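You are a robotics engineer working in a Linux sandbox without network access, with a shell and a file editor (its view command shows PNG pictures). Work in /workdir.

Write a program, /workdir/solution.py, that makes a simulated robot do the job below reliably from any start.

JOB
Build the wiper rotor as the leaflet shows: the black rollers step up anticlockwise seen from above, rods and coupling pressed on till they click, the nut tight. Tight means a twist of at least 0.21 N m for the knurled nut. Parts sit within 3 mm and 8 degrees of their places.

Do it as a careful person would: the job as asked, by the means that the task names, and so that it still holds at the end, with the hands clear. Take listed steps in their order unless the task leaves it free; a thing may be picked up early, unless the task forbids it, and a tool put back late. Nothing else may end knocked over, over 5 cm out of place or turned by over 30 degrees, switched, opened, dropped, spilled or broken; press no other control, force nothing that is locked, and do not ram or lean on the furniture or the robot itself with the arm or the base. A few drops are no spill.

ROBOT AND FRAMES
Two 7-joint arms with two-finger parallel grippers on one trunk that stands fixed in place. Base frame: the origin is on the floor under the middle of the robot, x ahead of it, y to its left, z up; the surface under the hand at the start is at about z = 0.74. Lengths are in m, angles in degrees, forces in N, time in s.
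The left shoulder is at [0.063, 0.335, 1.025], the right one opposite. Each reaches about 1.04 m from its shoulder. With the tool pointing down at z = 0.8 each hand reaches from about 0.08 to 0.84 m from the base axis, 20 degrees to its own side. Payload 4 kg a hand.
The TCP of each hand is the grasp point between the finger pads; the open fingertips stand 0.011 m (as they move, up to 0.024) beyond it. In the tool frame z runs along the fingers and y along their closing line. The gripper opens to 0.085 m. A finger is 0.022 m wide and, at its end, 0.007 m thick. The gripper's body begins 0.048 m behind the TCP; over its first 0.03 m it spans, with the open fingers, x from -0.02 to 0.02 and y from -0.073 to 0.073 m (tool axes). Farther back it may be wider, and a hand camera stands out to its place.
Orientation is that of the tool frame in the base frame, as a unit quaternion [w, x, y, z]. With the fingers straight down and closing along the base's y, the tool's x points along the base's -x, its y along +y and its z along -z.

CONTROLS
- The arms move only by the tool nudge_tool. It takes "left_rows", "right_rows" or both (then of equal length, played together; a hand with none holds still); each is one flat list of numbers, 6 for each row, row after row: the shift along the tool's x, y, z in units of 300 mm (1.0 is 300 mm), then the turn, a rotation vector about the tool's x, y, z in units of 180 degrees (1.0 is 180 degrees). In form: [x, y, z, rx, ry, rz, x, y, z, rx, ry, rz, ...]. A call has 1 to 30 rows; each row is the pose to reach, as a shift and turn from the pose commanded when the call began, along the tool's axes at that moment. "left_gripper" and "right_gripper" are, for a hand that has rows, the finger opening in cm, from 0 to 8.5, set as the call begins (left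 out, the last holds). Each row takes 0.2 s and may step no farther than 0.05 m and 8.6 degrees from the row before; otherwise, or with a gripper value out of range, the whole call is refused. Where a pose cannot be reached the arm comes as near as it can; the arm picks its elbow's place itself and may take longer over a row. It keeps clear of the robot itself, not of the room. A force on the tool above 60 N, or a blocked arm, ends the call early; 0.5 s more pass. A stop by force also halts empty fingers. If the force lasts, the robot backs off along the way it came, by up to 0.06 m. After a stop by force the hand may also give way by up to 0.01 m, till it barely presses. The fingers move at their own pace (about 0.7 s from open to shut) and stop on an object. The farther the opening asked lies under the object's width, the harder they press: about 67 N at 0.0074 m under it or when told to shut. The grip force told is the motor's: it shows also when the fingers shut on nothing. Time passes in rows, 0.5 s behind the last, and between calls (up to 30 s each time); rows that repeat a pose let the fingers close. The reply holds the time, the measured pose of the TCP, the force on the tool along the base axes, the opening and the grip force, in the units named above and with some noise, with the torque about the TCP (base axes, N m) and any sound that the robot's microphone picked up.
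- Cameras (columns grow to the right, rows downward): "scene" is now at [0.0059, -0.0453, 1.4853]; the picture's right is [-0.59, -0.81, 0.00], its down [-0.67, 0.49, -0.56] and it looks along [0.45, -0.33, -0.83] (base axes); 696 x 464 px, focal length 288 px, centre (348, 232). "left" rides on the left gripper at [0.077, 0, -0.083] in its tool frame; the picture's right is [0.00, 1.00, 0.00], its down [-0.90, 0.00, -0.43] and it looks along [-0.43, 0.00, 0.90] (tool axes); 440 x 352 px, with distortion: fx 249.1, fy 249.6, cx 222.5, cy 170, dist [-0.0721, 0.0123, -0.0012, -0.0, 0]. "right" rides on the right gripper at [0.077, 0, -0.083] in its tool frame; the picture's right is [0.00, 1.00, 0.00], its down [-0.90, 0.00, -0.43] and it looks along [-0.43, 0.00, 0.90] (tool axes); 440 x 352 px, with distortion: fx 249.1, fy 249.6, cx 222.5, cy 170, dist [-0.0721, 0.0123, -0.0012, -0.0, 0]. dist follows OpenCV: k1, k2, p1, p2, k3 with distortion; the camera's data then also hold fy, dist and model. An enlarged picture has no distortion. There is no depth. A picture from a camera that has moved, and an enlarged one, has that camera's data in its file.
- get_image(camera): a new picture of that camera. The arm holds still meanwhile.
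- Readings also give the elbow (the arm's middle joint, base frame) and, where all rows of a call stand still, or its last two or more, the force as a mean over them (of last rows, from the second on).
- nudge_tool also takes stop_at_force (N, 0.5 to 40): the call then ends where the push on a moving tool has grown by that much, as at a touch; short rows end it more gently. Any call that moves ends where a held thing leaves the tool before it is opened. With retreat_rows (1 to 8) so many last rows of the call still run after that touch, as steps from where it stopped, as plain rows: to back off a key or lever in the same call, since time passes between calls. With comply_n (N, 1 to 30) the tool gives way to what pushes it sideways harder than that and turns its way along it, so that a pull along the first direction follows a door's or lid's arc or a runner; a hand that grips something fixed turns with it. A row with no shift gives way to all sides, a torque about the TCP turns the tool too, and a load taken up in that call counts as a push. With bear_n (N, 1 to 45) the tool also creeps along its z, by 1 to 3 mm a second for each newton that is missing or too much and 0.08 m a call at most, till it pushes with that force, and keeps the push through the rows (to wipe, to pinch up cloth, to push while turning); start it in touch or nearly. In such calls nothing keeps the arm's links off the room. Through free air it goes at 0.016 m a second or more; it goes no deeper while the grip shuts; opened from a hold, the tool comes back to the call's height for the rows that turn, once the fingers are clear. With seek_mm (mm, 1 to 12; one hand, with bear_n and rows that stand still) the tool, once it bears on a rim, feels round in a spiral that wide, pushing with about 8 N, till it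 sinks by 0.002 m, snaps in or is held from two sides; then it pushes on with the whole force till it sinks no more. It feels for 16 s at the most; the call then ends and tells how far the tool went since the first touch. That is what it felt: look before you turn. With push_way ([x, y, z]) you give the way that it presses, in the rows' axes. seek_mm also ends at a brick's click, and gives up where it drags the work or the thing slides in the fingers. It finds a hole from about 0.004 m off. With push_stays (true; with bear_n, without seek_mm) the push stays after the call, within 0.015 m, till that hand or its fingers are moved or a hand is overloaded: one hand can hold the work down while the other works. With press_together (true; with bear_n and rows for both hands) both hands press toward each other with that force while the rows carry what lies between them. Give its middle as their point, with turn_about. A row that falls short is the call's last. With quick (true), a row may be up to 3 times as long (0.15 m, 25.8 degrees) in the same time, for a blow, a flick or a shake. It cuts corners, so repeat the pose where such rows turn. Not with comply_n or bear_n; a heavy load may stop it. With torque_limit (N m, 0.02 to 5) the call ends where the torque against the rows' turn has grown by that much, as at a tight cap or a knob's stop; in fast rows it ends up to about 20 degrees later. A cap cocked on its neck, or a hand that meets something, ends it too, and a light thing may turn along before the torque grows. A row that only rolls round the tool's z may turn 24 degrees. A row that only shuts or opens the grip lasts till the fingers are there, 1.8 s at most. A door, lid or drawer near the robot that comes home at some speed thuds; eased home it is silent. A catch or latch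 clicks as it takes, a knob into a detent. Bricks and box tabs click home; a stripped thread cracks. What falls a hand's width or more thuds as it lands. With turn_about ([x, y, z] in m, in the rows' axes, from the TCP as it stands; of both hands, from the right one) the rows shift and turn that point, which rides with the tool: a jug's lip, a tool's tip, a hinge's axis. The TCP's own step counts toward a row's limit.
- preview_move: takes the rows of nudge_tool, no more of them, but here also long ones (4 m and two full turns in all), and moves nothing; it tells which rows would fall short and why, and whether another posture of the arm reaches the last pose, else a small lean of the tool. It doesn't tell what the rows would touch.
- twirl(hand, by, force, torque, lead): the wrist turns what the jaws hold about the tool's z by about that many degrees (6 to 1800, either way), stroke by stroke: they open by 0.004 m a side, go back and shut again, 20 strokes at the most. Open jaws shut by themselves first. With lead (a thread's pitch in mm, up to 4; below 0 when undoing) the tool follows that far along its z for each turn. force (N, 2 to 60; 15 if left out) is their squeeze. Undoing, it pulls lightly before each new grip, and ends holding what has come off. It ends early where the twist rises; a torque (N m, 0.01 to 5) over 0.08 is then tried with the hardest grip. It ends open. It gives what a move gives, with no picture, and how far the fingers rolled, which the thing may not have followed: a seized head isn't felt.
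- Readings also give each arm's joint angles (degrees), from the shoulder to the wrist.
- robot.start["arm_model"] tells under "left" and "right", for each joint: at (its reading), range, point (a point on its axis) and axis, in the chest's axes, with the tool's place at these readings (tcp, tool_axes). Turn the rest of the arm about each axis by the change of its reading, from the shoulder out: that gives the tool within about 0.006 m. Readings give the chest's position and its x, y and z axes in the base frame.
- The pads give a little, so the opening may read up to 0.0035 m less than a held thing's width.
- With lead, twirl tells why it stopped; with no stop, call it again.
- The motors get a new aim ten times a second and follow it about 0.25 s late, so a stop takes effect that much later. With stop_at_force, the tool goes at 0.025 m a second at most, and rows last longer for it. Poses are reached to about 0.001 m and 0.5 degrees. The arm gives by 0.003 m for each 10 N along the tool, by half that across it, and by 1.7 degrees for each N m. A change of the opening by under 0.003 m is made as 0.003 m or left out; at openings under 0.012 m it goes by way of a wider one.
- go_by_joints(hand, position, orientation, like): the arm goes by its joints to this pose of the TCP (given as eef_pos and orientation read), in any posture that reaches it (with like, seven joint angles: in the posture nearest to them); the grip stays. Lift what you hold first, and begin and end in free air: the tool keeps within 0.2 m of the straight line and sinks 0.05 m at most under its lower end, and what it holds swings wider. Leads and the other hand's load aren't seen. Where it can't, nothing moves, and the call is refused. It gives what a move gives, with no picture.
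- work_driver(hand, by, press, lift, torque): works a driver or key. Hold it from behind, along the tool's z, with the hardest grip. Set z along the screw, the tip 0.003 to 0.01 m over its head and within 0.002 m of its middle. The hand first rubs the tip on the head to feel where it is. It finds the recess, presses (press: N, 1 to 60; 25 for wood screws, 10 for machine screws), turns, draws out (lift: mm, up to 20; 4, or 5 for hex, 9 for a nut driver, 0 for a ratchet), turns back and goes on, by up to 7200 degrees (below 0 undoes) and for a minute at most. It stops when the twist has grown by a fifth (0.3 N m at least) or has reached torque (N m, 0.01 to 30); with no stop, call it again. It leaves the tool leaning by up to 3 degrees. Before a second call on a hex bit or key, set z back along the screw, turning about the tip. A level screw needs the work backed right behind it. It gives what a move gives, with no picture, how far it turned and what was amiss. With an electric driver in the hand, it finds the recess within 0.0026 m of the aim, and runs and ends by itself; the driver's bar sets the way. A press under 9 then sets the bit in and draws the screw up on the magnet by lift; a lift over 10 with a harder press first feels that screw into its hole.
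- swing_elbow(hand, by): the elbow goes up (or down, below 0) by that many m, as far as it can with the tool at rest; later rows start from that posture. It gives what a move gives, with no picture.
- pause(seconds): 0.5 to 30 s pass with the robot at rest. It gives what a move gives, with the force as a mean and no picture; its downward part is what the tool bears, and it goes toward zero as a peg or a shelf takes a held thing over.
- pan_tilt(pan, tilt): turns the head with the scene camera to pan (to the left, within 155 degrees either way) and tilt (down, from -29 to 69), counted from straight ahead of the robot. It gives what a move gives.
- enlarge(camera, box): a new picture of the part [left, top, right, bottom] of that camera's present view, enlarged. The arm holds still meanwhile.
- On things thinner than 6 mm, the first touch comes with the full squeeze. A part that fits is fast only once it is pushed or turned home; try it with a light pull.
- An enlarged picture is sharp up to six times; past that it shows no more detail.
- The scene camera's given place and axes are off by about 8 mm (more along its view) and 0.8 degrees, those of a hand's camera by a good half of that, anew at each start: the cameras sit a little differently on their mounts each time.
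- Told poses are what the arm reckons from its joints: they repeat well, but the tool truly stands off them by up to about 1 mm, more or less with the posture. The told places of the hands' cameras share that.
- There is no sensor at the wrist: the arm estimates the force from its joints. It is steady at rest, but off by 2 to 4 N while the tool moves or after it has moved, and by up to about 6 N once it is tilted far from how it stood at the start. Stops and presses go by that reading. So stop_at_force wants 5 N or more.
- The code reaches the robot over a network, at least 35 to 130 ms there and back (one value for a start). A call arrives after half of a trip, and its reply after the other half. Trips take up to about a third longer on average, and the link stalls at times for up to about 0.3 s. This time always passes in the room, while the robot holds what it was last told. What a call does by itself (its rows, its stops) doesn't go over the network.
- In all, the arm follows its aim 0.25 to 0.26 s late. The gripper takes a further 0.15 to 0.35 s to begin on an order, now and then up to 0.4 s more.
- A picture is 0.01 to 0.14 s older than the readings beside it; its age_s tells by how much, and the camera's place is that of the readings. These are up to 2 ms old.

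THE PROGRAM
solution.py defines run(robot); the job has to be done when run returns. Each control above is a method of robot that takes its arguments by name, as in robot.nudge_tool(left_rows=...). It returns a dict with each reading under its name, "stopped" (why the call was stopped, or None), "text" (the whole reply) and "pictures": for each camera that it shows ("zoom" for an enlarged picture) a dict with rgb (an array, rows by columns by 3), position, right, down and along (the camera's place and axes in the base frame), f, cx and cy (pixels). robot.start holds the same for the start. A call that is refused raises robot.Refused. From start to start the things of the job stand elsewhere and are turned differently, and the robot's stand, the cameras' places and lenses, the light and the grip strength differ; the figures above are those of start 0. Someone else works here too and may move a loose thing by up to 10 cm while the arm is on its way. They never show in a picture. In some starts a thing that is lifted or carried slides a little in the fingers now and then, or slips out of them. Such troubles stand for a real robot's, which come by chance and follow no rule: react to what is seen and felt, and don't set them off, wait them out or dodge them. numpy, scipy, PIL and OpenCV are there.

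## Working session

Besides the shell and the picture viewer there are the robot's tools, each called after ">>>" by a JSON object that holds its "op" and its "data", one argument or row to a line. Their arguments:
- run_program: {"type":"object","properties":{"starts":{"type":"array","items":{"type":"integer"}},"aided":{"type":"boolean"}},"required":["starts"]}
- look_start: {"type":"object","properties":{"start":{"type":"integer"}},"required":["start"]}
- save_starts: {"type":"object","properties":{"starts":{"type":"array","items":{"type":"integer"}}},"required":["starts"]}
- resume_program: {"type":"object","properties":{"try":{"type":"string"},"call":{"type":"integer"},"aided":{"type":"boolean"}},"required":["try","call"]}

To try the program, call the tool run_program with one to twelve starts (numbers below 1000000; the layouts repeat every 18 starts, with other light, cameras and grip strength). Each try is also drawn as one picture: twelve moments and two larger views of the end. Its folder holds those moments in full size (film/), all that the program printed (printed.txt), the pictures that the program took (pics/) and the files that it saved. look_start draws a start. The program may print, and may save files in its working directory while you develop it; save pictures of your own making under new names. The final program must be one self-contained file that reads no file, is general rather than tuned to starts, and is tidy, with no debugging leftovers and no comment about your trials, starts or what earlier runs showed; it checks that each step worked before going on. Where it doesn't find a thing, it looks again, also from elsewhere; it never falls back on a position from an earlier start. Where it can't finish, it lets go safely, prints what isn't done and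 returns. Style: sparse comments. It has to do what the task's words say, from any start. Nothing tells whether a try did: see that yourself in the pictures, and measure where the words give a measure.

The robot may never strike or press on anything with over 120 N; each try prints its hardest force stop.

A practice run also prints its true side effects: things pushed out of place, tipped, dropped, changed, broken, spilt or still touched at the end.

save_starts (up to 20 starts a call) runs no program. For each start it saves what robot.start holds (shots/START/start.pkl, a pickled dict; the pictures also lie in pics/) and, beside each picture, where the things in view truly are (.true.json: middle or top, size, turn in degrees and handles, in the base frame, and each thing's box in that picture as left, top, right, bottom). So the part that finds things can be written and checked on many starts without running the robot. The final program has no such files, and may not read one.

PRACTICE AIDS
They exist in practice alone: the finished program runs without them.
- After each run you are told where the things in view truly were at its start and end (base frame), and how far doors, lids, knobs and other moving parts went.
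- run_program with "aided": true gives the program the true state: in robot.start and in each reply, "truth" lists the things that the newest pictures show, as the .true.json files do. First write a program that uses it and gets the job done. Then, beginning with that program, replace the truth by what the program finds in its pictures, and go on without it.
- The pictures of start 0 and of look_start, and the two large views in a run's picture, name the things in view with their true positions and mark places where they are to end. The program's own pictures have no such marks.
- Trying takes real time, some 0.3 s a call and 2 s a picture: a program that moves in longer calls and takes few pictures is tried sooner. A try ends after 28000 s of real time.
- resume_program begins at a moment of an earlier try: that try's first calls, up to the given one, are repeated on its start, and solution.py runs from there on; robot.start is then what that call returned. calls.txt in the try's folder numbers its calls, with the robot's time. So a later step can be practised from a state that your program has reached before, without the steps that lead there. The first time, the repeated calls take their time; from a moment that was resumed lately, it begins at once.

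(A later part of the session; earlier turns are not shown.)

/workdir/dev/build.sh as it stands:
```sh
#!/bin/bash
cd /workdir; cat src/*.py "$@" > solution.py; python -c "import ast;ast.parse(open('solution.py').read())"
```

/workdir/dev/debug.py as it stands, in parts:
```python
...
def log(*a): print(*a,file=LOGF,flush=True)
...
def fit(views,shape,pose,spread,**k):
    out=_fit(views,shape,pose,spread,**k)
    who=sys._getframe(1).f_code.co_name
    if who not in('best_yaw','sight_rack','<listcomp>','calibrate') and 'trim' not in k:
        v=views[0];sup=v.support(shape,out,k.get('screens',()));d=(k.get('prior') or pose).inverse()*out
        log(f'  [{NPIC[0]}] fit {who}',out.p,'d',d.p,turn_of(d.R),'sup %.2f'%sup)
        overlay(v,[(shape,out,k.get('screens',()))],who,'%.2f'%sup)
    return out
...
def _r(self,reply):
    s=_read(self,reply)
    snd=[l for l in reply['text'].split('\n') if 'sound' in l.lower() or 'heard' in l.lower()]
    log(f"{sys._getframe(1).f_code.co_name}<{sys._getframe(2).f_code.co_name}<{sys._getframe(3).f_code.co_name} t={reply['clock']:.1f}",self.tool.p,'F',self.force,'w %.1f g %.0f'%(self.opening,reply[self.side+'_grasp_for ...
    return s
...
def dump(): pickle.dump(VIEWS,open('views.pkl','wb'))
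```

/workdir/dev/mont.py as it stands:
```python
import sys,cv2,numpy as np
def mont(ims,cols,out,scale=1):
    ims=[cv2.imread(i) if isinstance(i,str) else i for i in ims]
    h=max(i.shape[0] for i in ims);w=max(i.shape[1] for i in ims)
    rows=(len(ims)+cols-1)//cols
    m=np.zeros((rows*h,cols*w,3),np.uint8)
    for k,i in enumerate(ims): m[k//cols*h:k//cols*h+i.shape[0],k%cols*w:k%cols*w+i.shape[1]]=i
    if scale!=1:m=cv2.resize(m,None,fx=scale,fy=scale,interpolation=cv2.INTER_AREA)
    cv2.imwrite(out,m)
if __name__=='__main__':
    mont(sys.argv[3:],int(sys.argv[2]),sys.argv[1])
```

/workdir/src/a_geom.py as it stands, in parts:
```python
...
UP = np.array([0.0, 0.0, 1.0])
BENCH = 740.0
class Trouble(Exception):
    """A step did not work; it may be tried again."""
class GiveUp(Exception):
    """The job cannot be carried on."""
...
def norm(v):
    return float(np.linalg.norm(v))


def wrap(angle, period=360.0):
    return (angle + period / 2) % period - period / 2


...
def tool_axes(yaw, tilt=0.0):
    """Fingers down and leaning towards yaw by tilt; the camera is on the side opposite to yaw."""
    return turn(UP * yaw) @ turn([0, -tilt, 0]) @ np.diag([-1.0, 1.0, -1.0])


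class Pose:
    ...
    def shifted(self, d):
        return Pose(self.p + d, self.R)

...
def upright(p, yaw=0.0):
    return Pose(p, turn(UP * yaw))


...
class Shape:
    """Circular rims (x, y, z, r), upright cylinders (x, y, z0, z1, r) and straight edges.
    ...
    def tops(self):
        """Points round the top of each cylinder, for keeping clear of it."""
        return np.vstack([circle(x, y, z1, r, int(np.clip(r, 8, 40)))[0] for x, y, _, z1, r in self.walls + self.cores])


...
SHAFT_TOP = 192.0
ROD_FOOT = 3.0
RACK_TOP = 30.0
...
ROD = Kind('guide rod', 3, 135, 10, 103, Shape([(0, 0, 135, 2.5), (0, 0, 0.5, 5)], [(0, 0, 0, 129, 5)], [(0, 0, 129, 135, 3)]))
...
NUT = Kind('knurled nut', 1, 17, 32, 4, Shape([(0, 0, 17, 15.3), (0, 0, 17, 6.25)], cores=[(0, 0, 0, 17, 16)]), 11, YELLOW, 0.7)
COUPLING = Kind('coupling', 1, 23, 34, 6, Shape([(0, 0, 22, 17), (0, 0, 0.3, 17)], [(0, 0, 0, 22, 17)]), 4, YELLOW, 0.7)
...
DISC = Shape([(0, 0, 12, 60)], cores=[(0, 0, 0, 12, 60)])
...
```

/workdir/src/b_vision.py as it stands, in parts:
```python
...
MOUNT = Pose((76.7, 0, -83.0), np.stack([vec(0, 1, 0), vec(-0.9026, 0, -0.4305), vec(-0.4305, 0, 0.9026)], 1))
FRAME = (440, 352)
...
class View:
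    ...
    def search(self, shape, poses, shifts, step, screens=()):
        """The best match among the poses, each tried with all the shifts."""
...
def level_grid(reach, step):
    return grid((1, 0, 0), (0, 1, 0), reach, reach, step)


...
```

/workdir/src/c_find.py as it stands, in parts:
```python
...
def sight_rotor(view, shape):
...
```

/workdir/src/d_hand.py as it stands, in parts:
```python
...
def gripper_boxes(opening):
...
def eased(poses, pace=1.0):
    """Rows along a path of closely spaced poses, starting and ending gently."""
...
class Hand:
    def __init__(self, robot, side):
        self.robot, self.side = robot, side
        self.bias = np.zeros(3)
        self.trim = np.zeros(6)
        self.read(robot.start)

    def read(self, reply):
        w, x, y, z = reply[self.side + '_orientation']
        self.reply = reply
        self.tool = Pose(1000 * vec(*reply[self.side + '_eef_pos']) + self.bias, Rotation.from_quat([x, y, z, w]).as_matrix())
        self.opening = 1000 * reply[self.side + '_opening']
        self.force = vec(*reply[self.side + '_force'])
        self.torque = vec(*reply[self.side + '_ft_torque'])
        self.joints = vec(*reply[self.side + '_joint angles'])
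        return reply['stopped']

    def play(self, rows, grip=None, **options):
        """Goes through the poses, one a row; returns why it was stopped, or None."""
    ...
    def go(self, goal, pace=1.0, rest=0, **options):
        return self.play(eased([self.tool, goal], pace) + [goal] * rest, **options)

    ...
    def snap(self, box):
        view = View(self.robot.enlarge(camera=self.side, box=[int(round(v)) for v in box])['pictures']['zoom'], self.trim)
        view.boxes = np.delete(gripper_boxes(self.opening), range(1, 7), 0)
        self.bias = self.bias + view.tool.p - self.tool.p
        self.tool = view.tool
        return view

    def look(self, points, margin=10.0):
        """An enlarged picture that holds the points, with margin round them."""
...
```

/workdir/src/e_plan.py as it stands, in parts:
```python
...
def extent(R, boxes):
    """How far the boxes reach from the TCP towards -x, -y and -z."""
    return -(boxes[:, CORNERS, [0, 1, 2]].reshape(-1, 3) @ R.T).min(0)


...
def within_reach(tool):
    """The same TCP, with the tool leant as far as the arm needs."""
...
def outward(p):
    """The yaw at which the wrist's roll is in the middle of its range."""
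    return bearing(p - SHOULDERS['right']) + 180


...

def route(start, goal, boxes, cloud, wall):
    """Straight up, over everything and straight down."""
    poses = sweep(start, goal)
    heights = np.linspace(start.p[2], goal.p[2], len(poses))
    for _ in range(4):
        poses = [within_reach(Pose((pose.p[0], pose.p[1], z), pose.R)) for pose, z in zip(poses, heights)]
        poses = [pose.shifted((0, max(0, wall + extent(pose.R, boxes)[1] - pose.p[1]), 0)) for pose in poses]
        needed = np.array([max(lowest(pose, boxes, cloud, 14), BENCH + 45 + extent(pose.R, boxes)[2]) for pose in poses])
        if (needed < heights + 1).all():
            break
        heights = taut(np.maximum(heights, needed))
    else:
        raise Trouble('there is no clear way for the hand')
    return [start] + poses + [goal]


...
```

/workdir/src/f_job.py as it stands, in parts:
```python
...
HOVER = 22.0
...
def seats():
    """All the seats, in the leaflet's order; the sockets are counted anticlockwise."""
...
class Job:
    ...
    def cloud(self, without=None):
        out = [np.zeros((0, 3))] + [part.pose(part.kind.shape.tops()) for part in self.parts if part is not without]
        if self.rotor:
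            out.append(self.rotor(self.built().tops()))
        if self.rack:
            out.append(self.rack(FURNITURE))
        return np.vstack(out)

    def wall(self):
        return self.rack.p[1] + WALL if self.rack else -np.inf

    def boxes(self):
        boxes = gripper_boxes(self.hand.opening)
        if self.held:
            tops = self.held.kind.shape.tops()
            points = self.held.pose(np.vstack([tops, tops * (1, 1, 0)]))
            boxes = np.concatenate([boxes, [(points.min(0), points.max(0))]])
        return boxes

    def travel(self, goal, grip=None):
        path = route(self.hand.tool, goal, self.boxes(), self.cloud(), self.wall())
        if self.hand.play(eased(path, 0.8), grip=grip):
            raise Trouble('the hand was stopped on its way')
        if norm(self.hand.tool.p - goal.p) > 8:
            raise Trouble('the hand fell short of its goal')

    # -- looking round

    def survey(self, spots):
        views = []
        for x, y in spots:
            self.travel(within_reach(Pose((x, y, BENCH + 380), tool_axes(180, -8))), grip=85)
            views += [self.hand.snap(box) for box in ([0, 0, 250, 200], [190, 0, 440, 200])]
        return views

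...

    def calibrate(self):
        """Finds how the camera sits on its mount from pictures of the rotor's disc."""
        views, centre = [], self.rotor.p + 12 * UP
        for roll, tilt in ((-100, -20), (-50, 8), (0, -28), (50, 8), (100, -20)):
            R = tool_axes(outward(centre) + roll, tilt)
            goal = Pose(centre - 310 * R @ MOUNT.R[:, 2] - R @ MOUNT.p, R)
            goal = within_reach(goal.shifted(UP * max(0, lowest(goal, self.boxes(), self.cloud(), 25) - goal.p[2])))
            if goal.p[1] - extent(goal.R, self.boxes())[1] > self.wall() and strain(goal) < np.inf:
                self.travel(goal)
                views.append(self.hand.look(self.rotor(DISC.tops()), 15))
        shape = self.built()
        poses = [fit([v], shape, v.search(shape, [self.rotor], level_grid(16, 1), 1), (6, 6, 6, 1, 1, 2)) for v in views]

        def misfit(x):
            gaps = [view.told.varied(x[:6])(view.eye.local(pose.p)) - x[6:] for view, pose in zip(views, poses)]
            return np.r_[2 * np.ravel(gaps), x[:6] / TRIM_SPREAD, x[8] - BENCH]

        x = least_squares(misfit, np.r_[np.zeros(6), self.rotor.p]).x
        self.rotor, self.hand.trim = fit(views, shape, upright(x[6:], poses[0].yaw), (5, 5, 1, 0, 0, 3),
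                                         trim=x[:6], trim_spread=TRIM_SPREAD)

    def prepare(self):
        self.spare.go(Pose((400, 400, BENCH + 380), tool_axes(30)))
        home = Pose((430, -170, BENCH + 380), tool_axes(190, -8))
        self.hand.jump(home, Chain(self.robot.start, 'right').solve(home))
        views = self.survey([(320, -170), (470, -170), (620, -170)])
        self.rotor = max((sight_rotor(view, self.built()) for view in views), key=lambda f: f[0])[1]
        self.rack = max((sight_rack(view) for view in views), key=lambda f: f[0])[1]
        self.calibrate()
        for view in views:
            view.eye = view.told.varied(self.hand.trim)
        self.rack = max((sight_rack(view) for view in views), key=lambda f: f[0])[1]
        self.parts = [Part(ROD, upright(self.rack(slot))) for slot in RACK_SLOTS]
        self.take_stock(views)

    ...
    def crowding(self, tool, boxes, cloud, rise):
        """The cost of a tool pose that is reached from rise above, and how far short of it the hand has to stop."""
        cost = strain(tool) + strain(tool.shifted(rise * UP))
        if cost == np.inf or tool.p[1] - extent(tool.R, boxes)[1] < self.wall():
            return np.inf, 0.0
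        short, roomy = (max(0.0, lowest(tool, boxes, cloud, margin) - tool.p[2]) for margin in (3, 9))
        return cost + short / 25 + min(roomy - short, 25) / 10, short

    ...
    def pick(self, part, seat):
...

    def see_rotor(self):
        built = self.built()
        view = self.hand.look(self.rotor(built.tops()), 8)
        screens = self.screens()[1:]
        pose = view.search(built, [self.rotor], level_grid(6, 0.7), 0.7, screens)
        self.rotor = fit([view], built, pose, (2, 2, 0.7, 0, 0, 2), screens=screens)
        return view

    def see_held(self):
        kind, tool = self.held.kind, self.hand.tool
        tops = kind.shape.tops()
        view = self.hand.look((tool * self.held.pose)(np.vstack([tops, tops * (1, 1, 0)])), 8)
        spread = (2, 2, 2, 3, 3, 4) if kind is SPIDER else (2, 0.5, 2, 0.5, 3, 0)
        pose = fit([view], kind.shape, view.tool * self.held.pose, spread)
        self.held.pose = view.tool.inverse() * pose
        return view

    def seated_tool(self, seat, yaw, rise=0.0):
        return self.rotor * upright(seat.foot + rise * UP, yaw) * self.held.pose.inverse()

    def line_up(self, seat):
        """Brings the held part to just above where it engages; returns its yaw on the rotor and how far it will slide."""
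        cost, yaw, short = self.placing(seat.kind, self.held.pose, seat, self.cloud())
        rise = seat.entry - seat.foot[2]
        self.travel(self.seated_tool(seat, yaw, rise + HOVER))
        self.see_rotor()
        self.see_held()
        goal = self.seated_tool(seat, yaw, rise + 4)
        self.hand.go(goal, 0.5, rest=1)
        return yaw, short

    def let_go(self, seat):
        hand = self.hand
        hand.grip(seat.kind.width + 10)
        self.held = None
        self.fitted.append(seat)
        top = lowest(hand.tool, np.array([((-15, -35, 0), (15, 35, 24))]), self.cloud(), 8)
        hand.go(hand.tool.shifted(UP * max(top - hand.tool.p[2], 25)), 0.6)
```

View /workdir/pics/a.png

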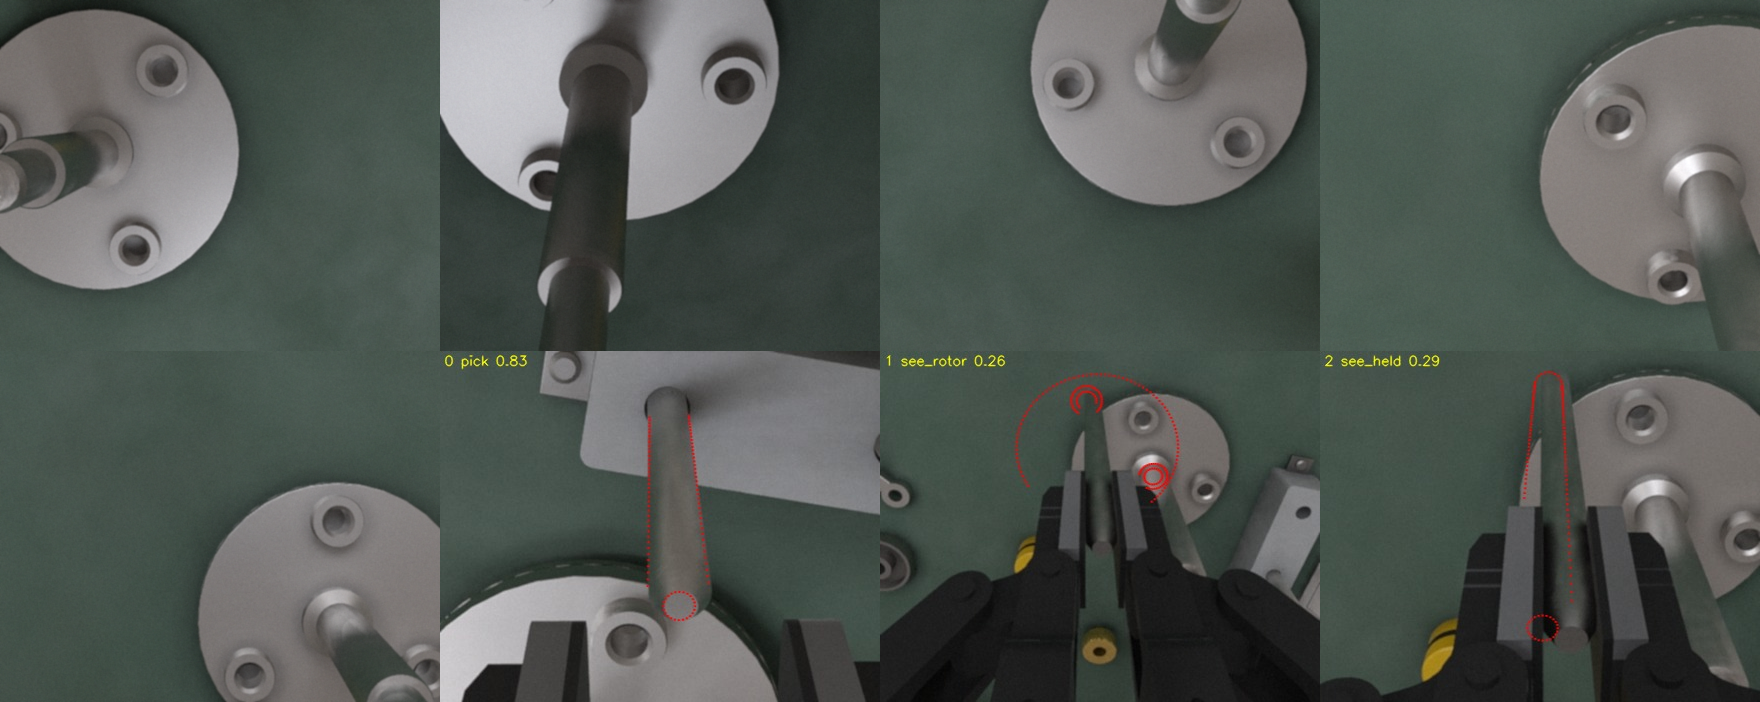

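```bash
cd /workdir
python - <<'EOF'
s=open('src/f_job.py').read()
a=s.index("    def travel(self"); b=s.index("    # -- looking round")
s=s[:a]+'''    def travel(self, goal, grip=None, high=False):
        """Moves over everything; if high, the whole way lies above the shaft, wherever the rotor may be now."""
        floor = self.above_shaft(goal).p[2] if high else 0
        path = route(self.hand.tool, goal, self.boxes(), self.cloud(), self.wall(), floor)
        if self.hand.play(eased(path, 0.8), grip=grip):
            raise Trouble('the hand was stopped on its way')
        if norm(self.hand.tool.p - goal.p) > 8:
            raise Trouble('the hand fell short of its goal')

    def above_shaft(self, tool):
        least = BENCH + SHAFT_TOP + 14 + extent(tool.R, gripper_boxes(self.hand.opening))[2]
        return tool.shifted(UP * max(0.0, least - tool.p[2]))

'''+s[b:]
a=s.index("    def calibrate(self"); b=s.index("        def misfit")
s=s[:a]+'''    def find_rotor(self, views):
        support, pose = max((sight_rotor(view, self.built()) for view in views), key=lambda f: f[0])
        if support < 0.55:
            return False
        if self.rotor:
            pose = upright(pose.p, self.rotor.yaw + wrap(pose.yaw - self.rotor.yaw, 120))
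        self.rotor = pose
        return True

    def see_rotor(self, play=1.0):
        """Measures the rotor from where the hand is; play is how far the camera may be off."""
        built, screens = self.built(), self.screens()[1:]
        view = self.hand.look(self.rotor(DISC.tops()), 8 + 3 * play)
        pose = view.search(built, [self.rotor], level_grid(5 + 2 * play, 0.7), 0.7, screens)
        pose = fit([view], built, pose, (3, 3, play, 0, 0, 2), screens=screens)
        if view.support(built, pose, screens) > 0.5:
            return view, pose
        if not self.find_rotor([self.hand.snap([0, 0, *FRAME])]):
            x, y, _ = self.rotor.p
            if not self.find_rotor(self.survey([(min(x, 620) - 60, y), (min(x, 620) + 40, y)])):
                raise GiveUp('the rotor cannot be found')
        raise Trouble('the rotor has been moved')

    def calibrate(self):
        """Finds how the camera sits on its mount from pictures of the rotor's disc."""
        sightings, centre = [], self.rotor.p + 12 * UP
        for roll, tilt in ((-100, -20), (-50, 8), (0, -28), (50, 8), (100, -20), (-130, 0), (20, -10), (130, 0), (-30, -15)):
            R = tool_axes(outward(centre) + roll, tilt)
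            goal = within_reach(self.above_shaft(Pose(centre - 320 * R @ MOUNT.R[:, 2] - R @ MOUNT.p, R)))
            if len(sightings) < 5 and self.crowding(goal, self.boxes(), self.cloud(), 0)[0] < 6:
                self.travel(goal, high=True)
                sightings.append(self.see_rotor(6))
        views, poses = zip(*sightings)
        shape = self.built()

'''+s[b:]
s=s.replace('''        self.rotor = max((sight_rotor(view, self.built()) for view in views), key=lambda f: f[0])[1]
''','''        self.find_rotor(views)
''').replace('''        self.calibrate()
''','''        for _ in range(3):
            try:
                self.calibrate()
                break
            except Trouble as trouble:
                print(trouble)
''')
a=s.index("    def see_rotor(self):"); b=s.index("    def see_held(self)")
s=s[:a]+s[b:]
s=s.replace('''        self.travel(self.seated_tool(seat, yaw, rise + HOVER))
        self.see_rotor()
''','''        self.travel(within_reach(self.above_shaft(self.seated_tool(seat, yaw, rise + HOVER))), high=True)
        self.rotor = self.see_rotor()[1]
''').replace("self.hand.go(goal, 0.5, rest=1)","self.hand.play(eased([self.hand.tool, goal.shifted(12 * UP), goal], 0.5))")
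s+='''
    def check(self, seat):
        shape, pose = Shape(seat.kind.shape.rims), self.rotor * upright(seat.foot)
        view = self.hand.look(pose(seat.kind.shape.tops()), 14)
        found = fit([view], shape, pose, (0.7, 0.7, 3, 0, 0, 0), screens=self.screens())
'''
open('src/f_job.py','w').write(s)
s=open('src/e_plan.py').read()
s=s.replace("def route(start, goal, boxes, cloud, wall):","def route(start, goal, boxes, cloud, wall, floor):").replace("heights = np.linspace(start.p[2], goal.p[2], len(poses))","heights = np.linspace(max(floor, start.p[2]), max(floor, goal.p[2]), len(poses))")
open('src/e_plan.py','w').write(s)
s=open('src/a_geom.py').read()
s=s.replace("ROD_FOOT = 3.0","ROD_FOOT = 4.5")
open('src/a_geom.py','w').write(s)
s=open('src/d_hand.py').read()
s=s.replace("        self.read(robot.start)\n","        self.heard = ''\n        self.read(robot.start)\n").replace("        return reply['stopped']","        self.heard += ' '.join(line for line in reply['text'].splitlines() if line.startswith('heard'))\n        return reply['stopped']")
open('src/d_hand.py','w').write(s)
s=open('dev/debug.py').read()
s=s.replace("s or '',*snd)","(s or '')[15:75],*snd)").replace("'heard' in l.lower()","l.startswith('heard')")
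open('dev/debug.py','w').write(s)
EOF
cat > dev/e5.py <<'EOF'
def run(robot):
  try:
    J=Job(robot);J.prepare();H=J.hand
    log('trim',H.trim,[(p.kind.label,p.pose.p) for p in J.parts])
    for i,seat in enumerate(seats()):
        log('==',seat.name)
        foot=lambda:log('foot',(H.tool*J.held.pose).p-J.rotor(seat.foot))
        part=min([p for p in J.parts if p.kind is seat.kind],key=lambda p:p.pose.p[0])
        J.pick(part,seat)
        yaw,short=J.line_up(seat);log('yaw',yaw,'short',short,'lean',H.tool.lean);foot()
        H.heard=''
        H.go(J.seated_tool(seat,yaw,short or -4),stop_at_force=7);foot()
        if seat.kind in(ROD,COUPLING):
            for k in range(3):
                if 'snap' in H.heard or 'click' in H.heard: break
                H.go(H.tool.shifted(-10*UP),stop_at_force=12);foot()
        if seat.kind is NUT:
            for k in range(3):
                z=H.tool.p[2]
                r=robot.twirl(hand='right',by=1800,force=20,torque=0.35,lead=2.0);H.read(r);log(r['text'][r['text'].index('head pan'):],H.tool.p[2]-z,H.torque*10)
                pickle.dump(r['text'],open('tw.pkl','wb'))
                H.look(J.rotor(seat.foot+10*UP),40)
                if r['stopped']: break
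        J.let_go(seat)
        J.check(seat)
  except Exception: log(traceback.format_exc())
  dump()
EOF
dev/build.sh dev/debug.py dev/e5.py
```

```text
(no output)
```

>>> {"op": "run_program", "data": {
  "starts": [5,2,4]
}}

```text
start 5: the program ran to its end; ended at 239 s after 138 calls; force stops 0; side effects: none; picture: runs/009_start5/film.png
truly, at the start (base frame, m): rotor shaft middle [0.48, -0.132, 0.836], turned -88.0 degrees; thrust ring middle [0.619, -0.134, 0.744], turned -175.0 degrees; short roller middle [0.456, 0.198, 0.75], turned 2.0 degrees; long roller middle [0.472, 0.114, 0.758], turned -100.0 degrees; long roller middle [0.437, 0.006, 0.758], turned -98.0 degrees; thrust ring middle [0.303, -0.116, 0.744], turned -100.0 degrees; long roller middle [0.325, -0.008, 0.758], turned -154.0 degrees; short roller middle [0.275, 0.04, 0.75], turned -90.0 degrees; long roller middle [0.319, 0.155, 0.758], turned -161.0 degrees; thrust ring middle [0.33, 0.05, 0.744], turned -168.0 degrees; long roller middle [0.355, -0.1, 0.758], turned -139.0 degrees; long roller middle [0.204, 0.08, 0.758], turned -32.0 degrees; short roller middle [0.592, -0.062, 0.75], turned -128.0 degrees; top spider middle [0.436, -0.39, 0.75], turned 111.0 degrees; distributor dish middle [0.496, -0.271, 0.747], turned 37.0 degrees; guide rod middle [0.625, -0.185, 0.807], turned -90.0 degrees
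truly, at the end (base frame, m): rotor shaft middle [0.48, -0.132, 0.836], turned -88.0 degrees; thrust ring middle [0.503, -0.169, 0.765], turned 108.0 degrees; short roller middle [0.456, 0.198, 0.75], turned 2.0 degrees; long roller middle [0.472, 0.114, 0.758], turned -100.0 degrees; long roller middle [0.437, 0.006, 0.758], turned -98.0 degrees; thrust ring middle [0.501, -0.093, 0.765], turned -69.0 degrees; long roller middle [0.325, -0.008, 0.758], turned -154.0 degrees; short roller middle [0.502, -0.092, 0.779], turned -148.0 degrees; long roller middle [0.239, 0.121, 0.758], turned -165.0 degrees; thrust ring middle [0.437, -0.133, 0.765], turned 123.0 degrees; long roller middle [0.355, -0.1, 0.758], turned -139.0 degrees; long roller middle [0.437, -0.134, 0.787], turned -115.0 degrees; short roller middle [0.592, -0.062, 0.75], turned -128.0 degrees; distributor dish middle [0.496, -0.271, 0.747], turned 37.0 degrees; guide rod middle [0.501, -0.093, 0.812], turned -37.0 degrees; guide rod middle [0.436, -0.134, 0.812], turned 53.0 degrees

start 2: the program ran to its end; ended at 659 s after 290 calls; force stops 0; side effects: rotor coupling is still touched; picture: runs/009_start2/film.png
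truly, at the start (base frame, m): rotor shaft middle [0.565, -0.095, 0.836], turned 12.0 degrees; thrust ring middle [0.391, -0.033, 0.744], turned 34.0 degrees; short roller middle [0.495, 0.098, 0.75], turned -29.0 degrees; long roller middle [0.547, 0.068, 0.758], turned 123.0 degrees; long roller middle [0.299, -0.385, 0.758], turned -51.0 degrees; thrust ring middle [0.641, 0.018, 0.744], turned 24.0 degrees; long roller middle [0.277, 0.014, 0.758], turned -105.0 degrees; short roller middle [0.375, 0.084, 0.75], turned -72.0 degrees; long roller middle [0.279, -0.054, 0.758], turned -1.0 degrees; thrust ring middle [0.311, 0.077, 0.744], turned -13.0 degrees; long roller middle [0.348, 0.159, 0.758], turned 2.0 degrees; long roller middle [0.296, -0.208, 0.758], turned 21.0 degrees; short roller middle [0.378, -0.372, 0.75], turned 13.0 degrees; top spider middle [0.401, -0.13, 0.75], turned 118.0 degrees; distributor dish middle [0.558, -0.223, 0.747], turned 10.0 degrees; guide rod middle [0.675, -0.185, 0.807], turned -90.0 degrees
truly, at the end (base frame, m): rotor shaft middle [0.566, -0.094, 0.836], turned 4.0 degrees; thrust ring middle [0.526, -0.075, 0.765], turned -17.0 degrees; short roller middle [0.569, -0.137, 0.851], turned -7.0 degrees; long roller middle [0.527, -0.075, 0.843], turned 87.0 degrees; long roller middle [0.568, -0.139, 0.823], turned -99.0 degrees; thrust ring middle [0.569, -0.139, 0.765], turned 82.0 degrees; long roller middle [0.528, -0.075, 0.787], turned -165.0 degrees; short roller middle [0.602, -0.069, 0.779], turned -119.0 degrees; long roller middle [0.568, -0.138, 0.787], turned 20.0 degrees; long roller middle [0.602, -0.07, 0.843], turned -44.0 degrees; long roller middle [0.603, -0.07, 0.807], turned 18.0 degrees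; short roller middle [0.527, -0.076, 0.815], turned -5.0 degrees; top spider middle [0.575, -0.088, 0.873], turned 124.0 degrees; distributor dish middle [0.566, -0.095, 0.89], turned 3.0 degrees; guide rod middle [0.603, -0.07, 0.812], turned -66.0 degrees; guide rod middle [0.527, -0.075, 0.812], turned 24.0 degrees

start 4: the program ran to its end; ended at 236 s after 137 calls; force stops 0; side effects: none; picture: runs/009_start4/film.png
truly, at the start (base frame, m): rotor shaft middle [0.557, -0.215, 0.836], turned 82.0 degrees; thrust ring middle [0.71, -0.047, 0.744], turned -133.0 degrees; short roller middle [0.652, -0.089, 0.75], turned 135.0 degrees; long roller middle [0.432, 0.013, 0.758], turned -45.0 degrees; long roller middle [0.557, 0.045, 0.758], turned -7.0 degrees; thrust ring middle [0.424, -0.087, 0.744], turned -139.0 degrees; long roller middle [0.721, 0.006, 0.758], turned 150.0 degrees; short roller middle [0.579, -0.016, 0.75], turned 19.0 degrees; long roller middle [0.519, -0.008, 0.758], turned 6.0 degrees; thrust ring middle [0.657, 0.045, 0.744], turned 89.0 degrees; long roller middle [0.638, -0.023, 0.758], turned -134.0 degrees; long roller middle [0.341, 0.002, 0.758], turned 12.0 degrees; short roller middle [0.608, 0.069, 0.75], turned 7.0 degrees; top spider middle [0.38, -0.266, 0.75], turned 178.0 degrees; distributor dish middle [0.407, -0.371, 0.747], turned -64.0 degrees; guide rod middle [0.725, -0.235, 0.807], turned -90.0 degrees
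truly, at the end (base frame, m): rotor shaft middle [0.557, -0.215, 0.836], turned 83.0 degrees; thrust ring middle [0.602, -0.221, 0.765], turned -36.0 degrees; short roller middle [0.652, -0.089, 0.75], turned 135.0 degrees; long roller middle [0.335, 0.004, 0.758], turned -42.0 degrees; long roller middle [0.557, 0.045, 0.758], turned -7.0 degrees; thrust ring middle [0.541, -0.175, 0.765], turned 164.0 degrees; long roller middle [0.721, 0.006, 0.758], turned 150.0 degrees; short roller middle [0.54, -0.175, 0.779], turned -55.0 degrees; long roller middle [0.519, -0.008, 0.758], turned 6.0 degrees; thrust ring middle [0.531, -0.25, 0.765], turned 93.0 degrees; long roller middle [0.638, -0.023, 0.758], turned -134.0 degrees; long roller middle [0.531, -0.25, 0.787], turned -22.0 degrees; short roller middle [0.608, 0.069, 0.75], turned 7.0 degrees; top spider middle [0.38, -0.266, 0.75], turned 178.0 degrees; distributor dish middle [0.407, -0.371, 0.747], turned -64.0 degrees; guide rod middle [0.601, -0.221, 0.812], turned -108.0 degrees
```

```bash
cd /workdir; for d in runs/009_*; do echo $d; grep -E "^==|^foot|Trouble|Error|left the|fit check" $d/log.txt | cut -c1-130 | tr '\n' ' ' | sed 's/==/\n/g'; done
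```

```text
runs/009_start2

 guide rod A foot [-0.5 -1.6 19.8] foot [0.2 0.6 0.6]   [8] fit check [598.7 -65.2 743.9] d [ 0.1 -0.1 -0.5] [ 0.  0. -0.] sup 0.00 
 guide rod B foot [ 0.6  0.1 19.6] foot [1.1 0.6 2. ] foot [0.4 0.4 0.7]   [12] fit check [524.4 -80.9 744.8] d [0.4 0.2 0.5] [-0.  0. -0.] sup 1.00 
 guide rod C foot [ 0.3  0.1 18. ] foot [ 0.3 -0.3  0.4] foot [ 0.3 -0.5 -0.6]   [16] fit check [ 575.8 -137.4  743.5] d [ 0.2 -0.1 -0.5] [ 0.  0. -0.] sup 0.00 
 thrust ring on rod A foot [ -0.3   1.  123.3] foot [-0.3 -0.5 63.7]   [20] fit check [598.9 -64.8 758.3] d [ 0.3  0.2 -1.3] [-0.  0. -0.] sup 0.92 
 thrust ring on rod B foot [ -0.6   0.3 122.9] foot [-0.4 -0.3 49.6]   [24] fit check [524.5 -81.4 761.1] d [0.  0.2 1.4] [-0.  0. -0.] sup 1.00 
 thrust ring on rod C foot [ -0.7   0.1 122.8] foot [ 0.1 -0.1 50.3]   [28] fit check [ 576.1 -137.6  760.7] d [ 0.  -0.2  0.9] [ 0. -0.  0.] sup 0.79 
 black roller in layer 1 of rod A foot [ -0.1   0.4 114.7] foot [-0.4 -0.2 50.1]   [32] fit check [598.5 -64.4 768.8] d [-0.   0.6  0.4] [-0.  0.  0.] sup 0.94 
 white roller in layer 1 of rod B foot [ -0.8  -0.1 114.7] foot [ 0.   0.9 27.7]   [36] fit check [525.  -82.  766.4] d [ 0.  -0.6 -2.5] [ 0.  0. -0.] sup 1.00 
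 white roller in layer 1 of rod C foot [ -0.3   0.2 115.1] foot [ 0.5 -0.  27.1]   [40] fit check [ 575.4 -137.5  769.5] d [-0.5  0.7  1.2] [-0.  0. -0.] sup 0.95 
 white roller in layer 2 of rod A foot [-0.4 -0.3 94.7] foot [ 0.5  0.6 16.6]   [44] fit check [598.5 -65.2 789.2] d [-0.3  0.3  0.8] [-0.  0. -0.] sup 0.91 
 black roller in layer 2 of rod B foot [-0.3  0.4 78.7] foot [-0.3  0.   0.3]   [48] fit check [524.8 -81.9 804.4] d [-0.2 -0.2 -0.3] [ 0. -0. -0.] sup 0.00 
 white roller in layer 2 of rod C foot [-0.6  0.6 78.6] foot [0.  0.1 1.6]   [52] fit check [ 575.4 -137.8  804.8] d [-0.6 -0.6  1.1] [ 0.  0. -0.] sup 0.94 
 white roller in layer 3 of rod A foot [-0.2 -0.  58.9] foot [-0.2  0.  -0.3]   [56] fit check [598.7 -65.3 825.5] d [ 0.2 -0.1  0.1] [ 0. -0. -0.] sup 0.95 
 white roller in layer 3 of rod B foot [ 0.6  0.5 58. ] foot [ 0.   0.  -0.6]   [60] fit check [524.8 -81.7 825. ] d [ 0.2 -0.4  0.3] [ 0.  0. -0.] sup 0.92 
 black roller in layer 3 of rod C foot [-0.7  0.7 41.2] foot [ 0.3  0.6 -0.7]   [64] fit check [ 576.2 -137.6  840.7] d [ 0.2 -0.2  0. ] [ 0.  0. -0.] sup 0.88 
 top spider foot [ 0.1 -0.4 72.4] foot [0.7 0.1 0.9]   [68] fit check [567.1 -94.8 863.6] d [ 0.3 -0.4  0.2] [ 0. -0.  0.] sup 0.83 
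 distributor dish foot [ 0.4  0.2 52. ] foot [0.1 0.3 0.7]   [72] fit check [566.5 -94.6 883.3] d [ 0.2  0.1 -0.3] [ 0.  0. -0.] sup 0.88 
 knurled nut foot [ 0.2 -0.3 38.1] foot [ 0.4 -0.5  9.9]   [76] fit check [566.6 -94.8 897.1] d [ 0.2  0.  -0.5] [ 0.  0. -0.] sup 0.00 
 coupling     raise Trouble('the rotor has been moved') <run_path>.Trouble: the rotor has been moved runs/009_start4

 guide rod A foot [ 1.6 -0.4 20.1] foot [0.1 0.8 2.2] foot [0.4 0.7 1.1]   [8] fit check [ 541.5 -173.7  744.2] d [-0.  -0.4  0. ] [ 0.  0. -0.] sup 1.00 
 guide rod B foot [-0.1  0.4 18.9] foot [-0.4  0.4  0.1]   [12] fit check [ 530.2 -249.2  744.8] d [0.1 0.4 0.6] [-0.  0. -0.] sup 1.00 
 guide rod C foot [ 0.3 -0.4 18.8] foot [ 1.1 -0.2  0.9] foot [ 0.8 -0.6 -0.4]   [16] fit check [ 601.4 -220.6  744. ] d [-0.2  0.  -0.4] [-0. -0. -0.] sup 0.00 
 thrust ring on rod A foot [ -0.2  -0.6 123.8] foot [ 0.3 -0.2 49.2]   [20] fit check [ 542.  -174.3  760.5] d [-0.3 -0.3  0.3] [ 0. -0. -0.] sup 0.98 
 thrust ring on rod B foot [  0.9   0.2 123. ] foot [-0.5  0.1 48. ]   [24] fit check [ 532.  -250.4  761. ] d [-0.9  0.   0.9] [ 0. -0. -0.] sup 0.96 
 thrust ring on rod C foot [  0.   -0.2 123.6] foot [ 0.7  0.1 48.4]   [28] fit check [ 602.1 -220.2  761.1] d [-0.2 -0.4  1. ] [ 0. -0.  0.] sup 0.94 
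 black roller in layer 1 of rod A foot [  0.2   0.3 114.3] foot [ 0.2  0.2 36.5]   [32] fit check [ 541.1 -174.2  769.8] d [0.3 0.6 0.7] [-0. -0.  0.] sup 0.97 
 white roller in layer 1 of rod B foot [ -0.1   0.1 114.2] foot [ 0.  -0.5 28.4]   [36] fit check [ 531.8 -249.   769.5] d [ 0.2 -0.1  0.5] [ 0. -0. -0.] sup 0.96 
 white roller in layer 1 of rod C     raise Trouble(f'the {kind.label} is not where it was') <run_path>.Trouble: the white roller is not where it was runs/009_start5

 guide rod A foot [-0.1 -0.4 19.2] foot [ 0.5 -0.3  0. ]   [8] fit check [500.5 -93.9 745.3] d [ 0.1 -0.2  0.5] [ 0.  0. -0.] sup 0.88 
 guide rod B foot [ 0.3  0.7 19.7] foot [0.9 0.9 1.6] foot [0.8 0.6 0.4]   [12] fit check [ 435.5 -134.3  745.8] d [0.4 0.1 1.3] [-0.  0. -0.] sup 1.00 
 guide rod C foot [ 1.  -0.  19.7] foot [-0.3 -0.   0.3]   [16] fit check [ 502.9 -170.5  744.2] d [-0.6  0.  -0.4] [-0. -0. -0.] sup 1.00 
 thrust ring on rod A foot [ -0.5   0.6 123.7] foot [ 0.1 -0.2 57. ]   [20] fit check [500.8 -93.4 761. ] d [ 0.5 -0.2  0.7] [ 0.  0. -0.] sup 0.98 
 thrust ring on rod B foot [ -0.1   0.2 123.5] foot [-0.   0.6 50.1]   [24] fit check [ 436.4 -134.2  761.3] d [0.4 0.2 0.5] [-0.  0. -0.] sup 0.96 
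 thrust ring on rod C foot [  0.    0.5 123.4] foot [-0.4 -0.2 61.5]   [28] fit check [ 503.5 -170.4  761.6] d [-0.2  0.   1.1] [ 0.  0. -0.] sup 0.96 
 black roller in layer 1 of rod A foot [ -0.1  -0.6 115. ] foot [-0.4 -0.4  1.1]   [32] fit check [501.2 -92.8 769. ] d [ 0.6  0.5 -0.7] [0. 0. 0.] sup 0.97 
 white roller in layer 1 of rod B foot [ -0.9   0.7 115.1] foot [-0.  -0.6 27.9]   [36] fit check [ 436.5 -135.6  769.9] d [-0.9 -0.6  0.2] [ 0. -0. -0.] sup 0.96 
 white roller in layer 1 of rod C     raise Trouble(f'the {kind.label} is not where it was') <run_path>.Trouble: the white roller is not where it was 
```

```bash
cd /workdir; for d in runs/009_*; do stat -c '%y %n' $d/pics/000_scene.png $d/film.png $d/log.txt; done; awk '/== knurled/{f=1} f' runs/009_start2/log.txt | cut -c1-400; python dev/mont.py pics/a.png 4 runs/009_start2/o0{48,65,66,67,68,69,70,71,72,73,74,75,76,77,78}.jpg $(ls runs/009_start2/pics/*zoom.png | tail -7 | head -1)
```

```text
1970-01-01 00:00:00.000000000 +0000 runs/009_start2/pics/000_scene.png
1970-01-01 00:00:00.000000000 +0000 runs/009_start2/film.png
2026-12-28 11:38:02.604572196 +0000 runs/009_start2/log.txt
1970-01-01 00:00:00.000000000 +0000 runs/009_start4/pics/000_scene.png
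1970-01-01 00:00:00.000000000 +0000 runs/009_start4/film.png
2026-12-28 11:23:14.309005975 +0000 runs/009_start4/log.txt
1970-01-01 00:00:00.000000000 +0000 runs/009_start5/pics/000_scene.png
1970-01-01 00:00:00.000000000 +0000 runs/009_start5/film.png
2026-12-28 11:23:16.212534809 +0000 runs/009_start5/log.txt
== knurled nut
play<travel<pick t=435.6 [ 504.4 -319.5  803.7] F [-0.1  0.1 -0.9] w 46.4 g 0 
  [73] fit pick [ 505.7 -319.5  740.1] d [-0.2  0.3  0.1] [-0. -0. -0.] sup 1.00
play<go<pick t=437.0 [ 506.6 -318.6  785.4] F [-0.5  1.4 -0.6] w 46.4 g 0 
play<go<pick t=438.4 [ 505.3 -319.6  766.3] F [-1.1 -0.4 -0.8] w 46.4 g 0 
play<grip<pick t=440.0 [ 505.2 -319.6  766.3] F [-1.3 -0.8 -0.9] w 31.3 g 50 
play<go<pick t=441.4 [ 505.4 -319.7  791.5] F [-1.1  0.4 -1.2] w 31.3 g 50 
play<travel<line_up t=445.4 [565.5 -95.2 980.2] F [-0.5  0.2 -2. ] w 31.3 g 50 
  [74] fit see_rotor [566.4 -94.9 739.7] d [-0.1 -0.1  0. ] [ 0. -0.  0.] sup 0.80
  [75] fit see_held [566.1 -95.8 954.2] d [0.  0.  0.1] [ 0.  -0.2  0. ] sup 0.94
play<line_up<run t=447.2 [566.  -95.6 961.9] F [-2.   0.1 -1.4] w 31.3 g 51 
yaw 160 short 0.0 lean 179.126968219266
foot [ 0.2 -0.3 38.1]
play<go<run t=449.4 [566.2 -95.5 933.7] F [-0.6  0.  -0.3] w 31.3 g 50 3 (right hand): the force on the tool changed by as much as 
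foot [ 0.4 -0.5  9.9]
run<<module><_run_code t=514.9 [566.7 -95.2 929.7] F [-1.  -0.1 -0.5] w 47.3 g 0 
head pan, tilt: [-18.3, 56.7]
fingers rolled: 910.0
strokes: 6 -4.0 [ 1.8 -1.4  0.7]
run<<module><_run_code t=575.7 [565.9 -94.5 925.4] F [-0.4  0.1 -0.5] w 46.8 g 0 
head pan, tilt: [-18.3, 56.7]
fingers rolled: 720.0
strokes: 5 -3.8999999999999773 [ 1.9 -0.5  1.8]
run<<module><_run_code t=641.2 [566.1 -94.7 923.6] F [-0.4  0.  -1.5] w 46.0 g 0 e wrist rose to the torque asked for
head pan, tilt: [-18.3, 56.7]
fingers rolled: 540.0
strokes: 6
stopped: the twist at the wrist rose to the torque asked for -2.1000000000000227 [ 0.4  0.1 -0.6]
play<grip<let_go t=643.0 [566.3 -94.5 923.6] F [-0.4  0.1 -1.3] w 42.0 g 0 
play<go<let_go t=644.2 [566.8 -94.6 964. ] F [-0.9  0.4 -1.9] w 42.0 g 0 
  [76] fit check [566.6 -94.8 897.1] d [ 0.2  0.  -0.5] [ 0.  0. -0.] sup 0.00
== coupling
play<travel<pick t=648.1 [ 471.7 -390.7  810.8] F [-0.6  1.4 -1. ] w 48.1 g 0 
  [77] fit pick [ 473.3 -391.7  739.5] d [ 0.3  0.  -0.5] [ 0. -0.  0.] sup 0.93
play<go<pick t=649.5 [ 473.3 -391.6  789.1] F [-1.9  0.9 -0.9] w 48.1 g 0 
play<go<pick t=651.0 [ 473.4 -391.7  768.1] F [-1.   0.  -0.7] w 48.1 g 0 
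play<grip<pick t=653.0 [ 473.5 -391.8  768.5] F [-1.  -0.2 -0.5] w 33.6 g 50 
play<go<pick t=654.2 [ 473.7 -392.   793.7] F [-0.2  0.5 -1.8] w 33.6 g 50 
play<travel<line_up t=658.9 [567.3 -94.1 982. ] F [-0.5  1.3 -1.8] w 33.6 g 50 
  [78] fit see_rotor [566.7 -94.9 739.4] d [ 0.2 -0.2 -0.2] [ 0.  -0.  -0.4] sup 0.41
Traceback (most recent call last):
  File "solution.py", line 1078, in run
    yaw,short=J.line_up(seat);log('yaw',yaw,'short',short,'lean',H.tool.lean);foot()
              ~~~~~~~~~^^^^^^
  File "solution.py", line 1017, in line_up
    self.rotor = self.see_rotor()[1]
                 ~~~~~~~~~~~~~~^^
  File "solution.py", line 887, in see_rotor
    raise Trouble('the rotor has been moved')
<run_path>.Trouble: the rotor has been moved
```

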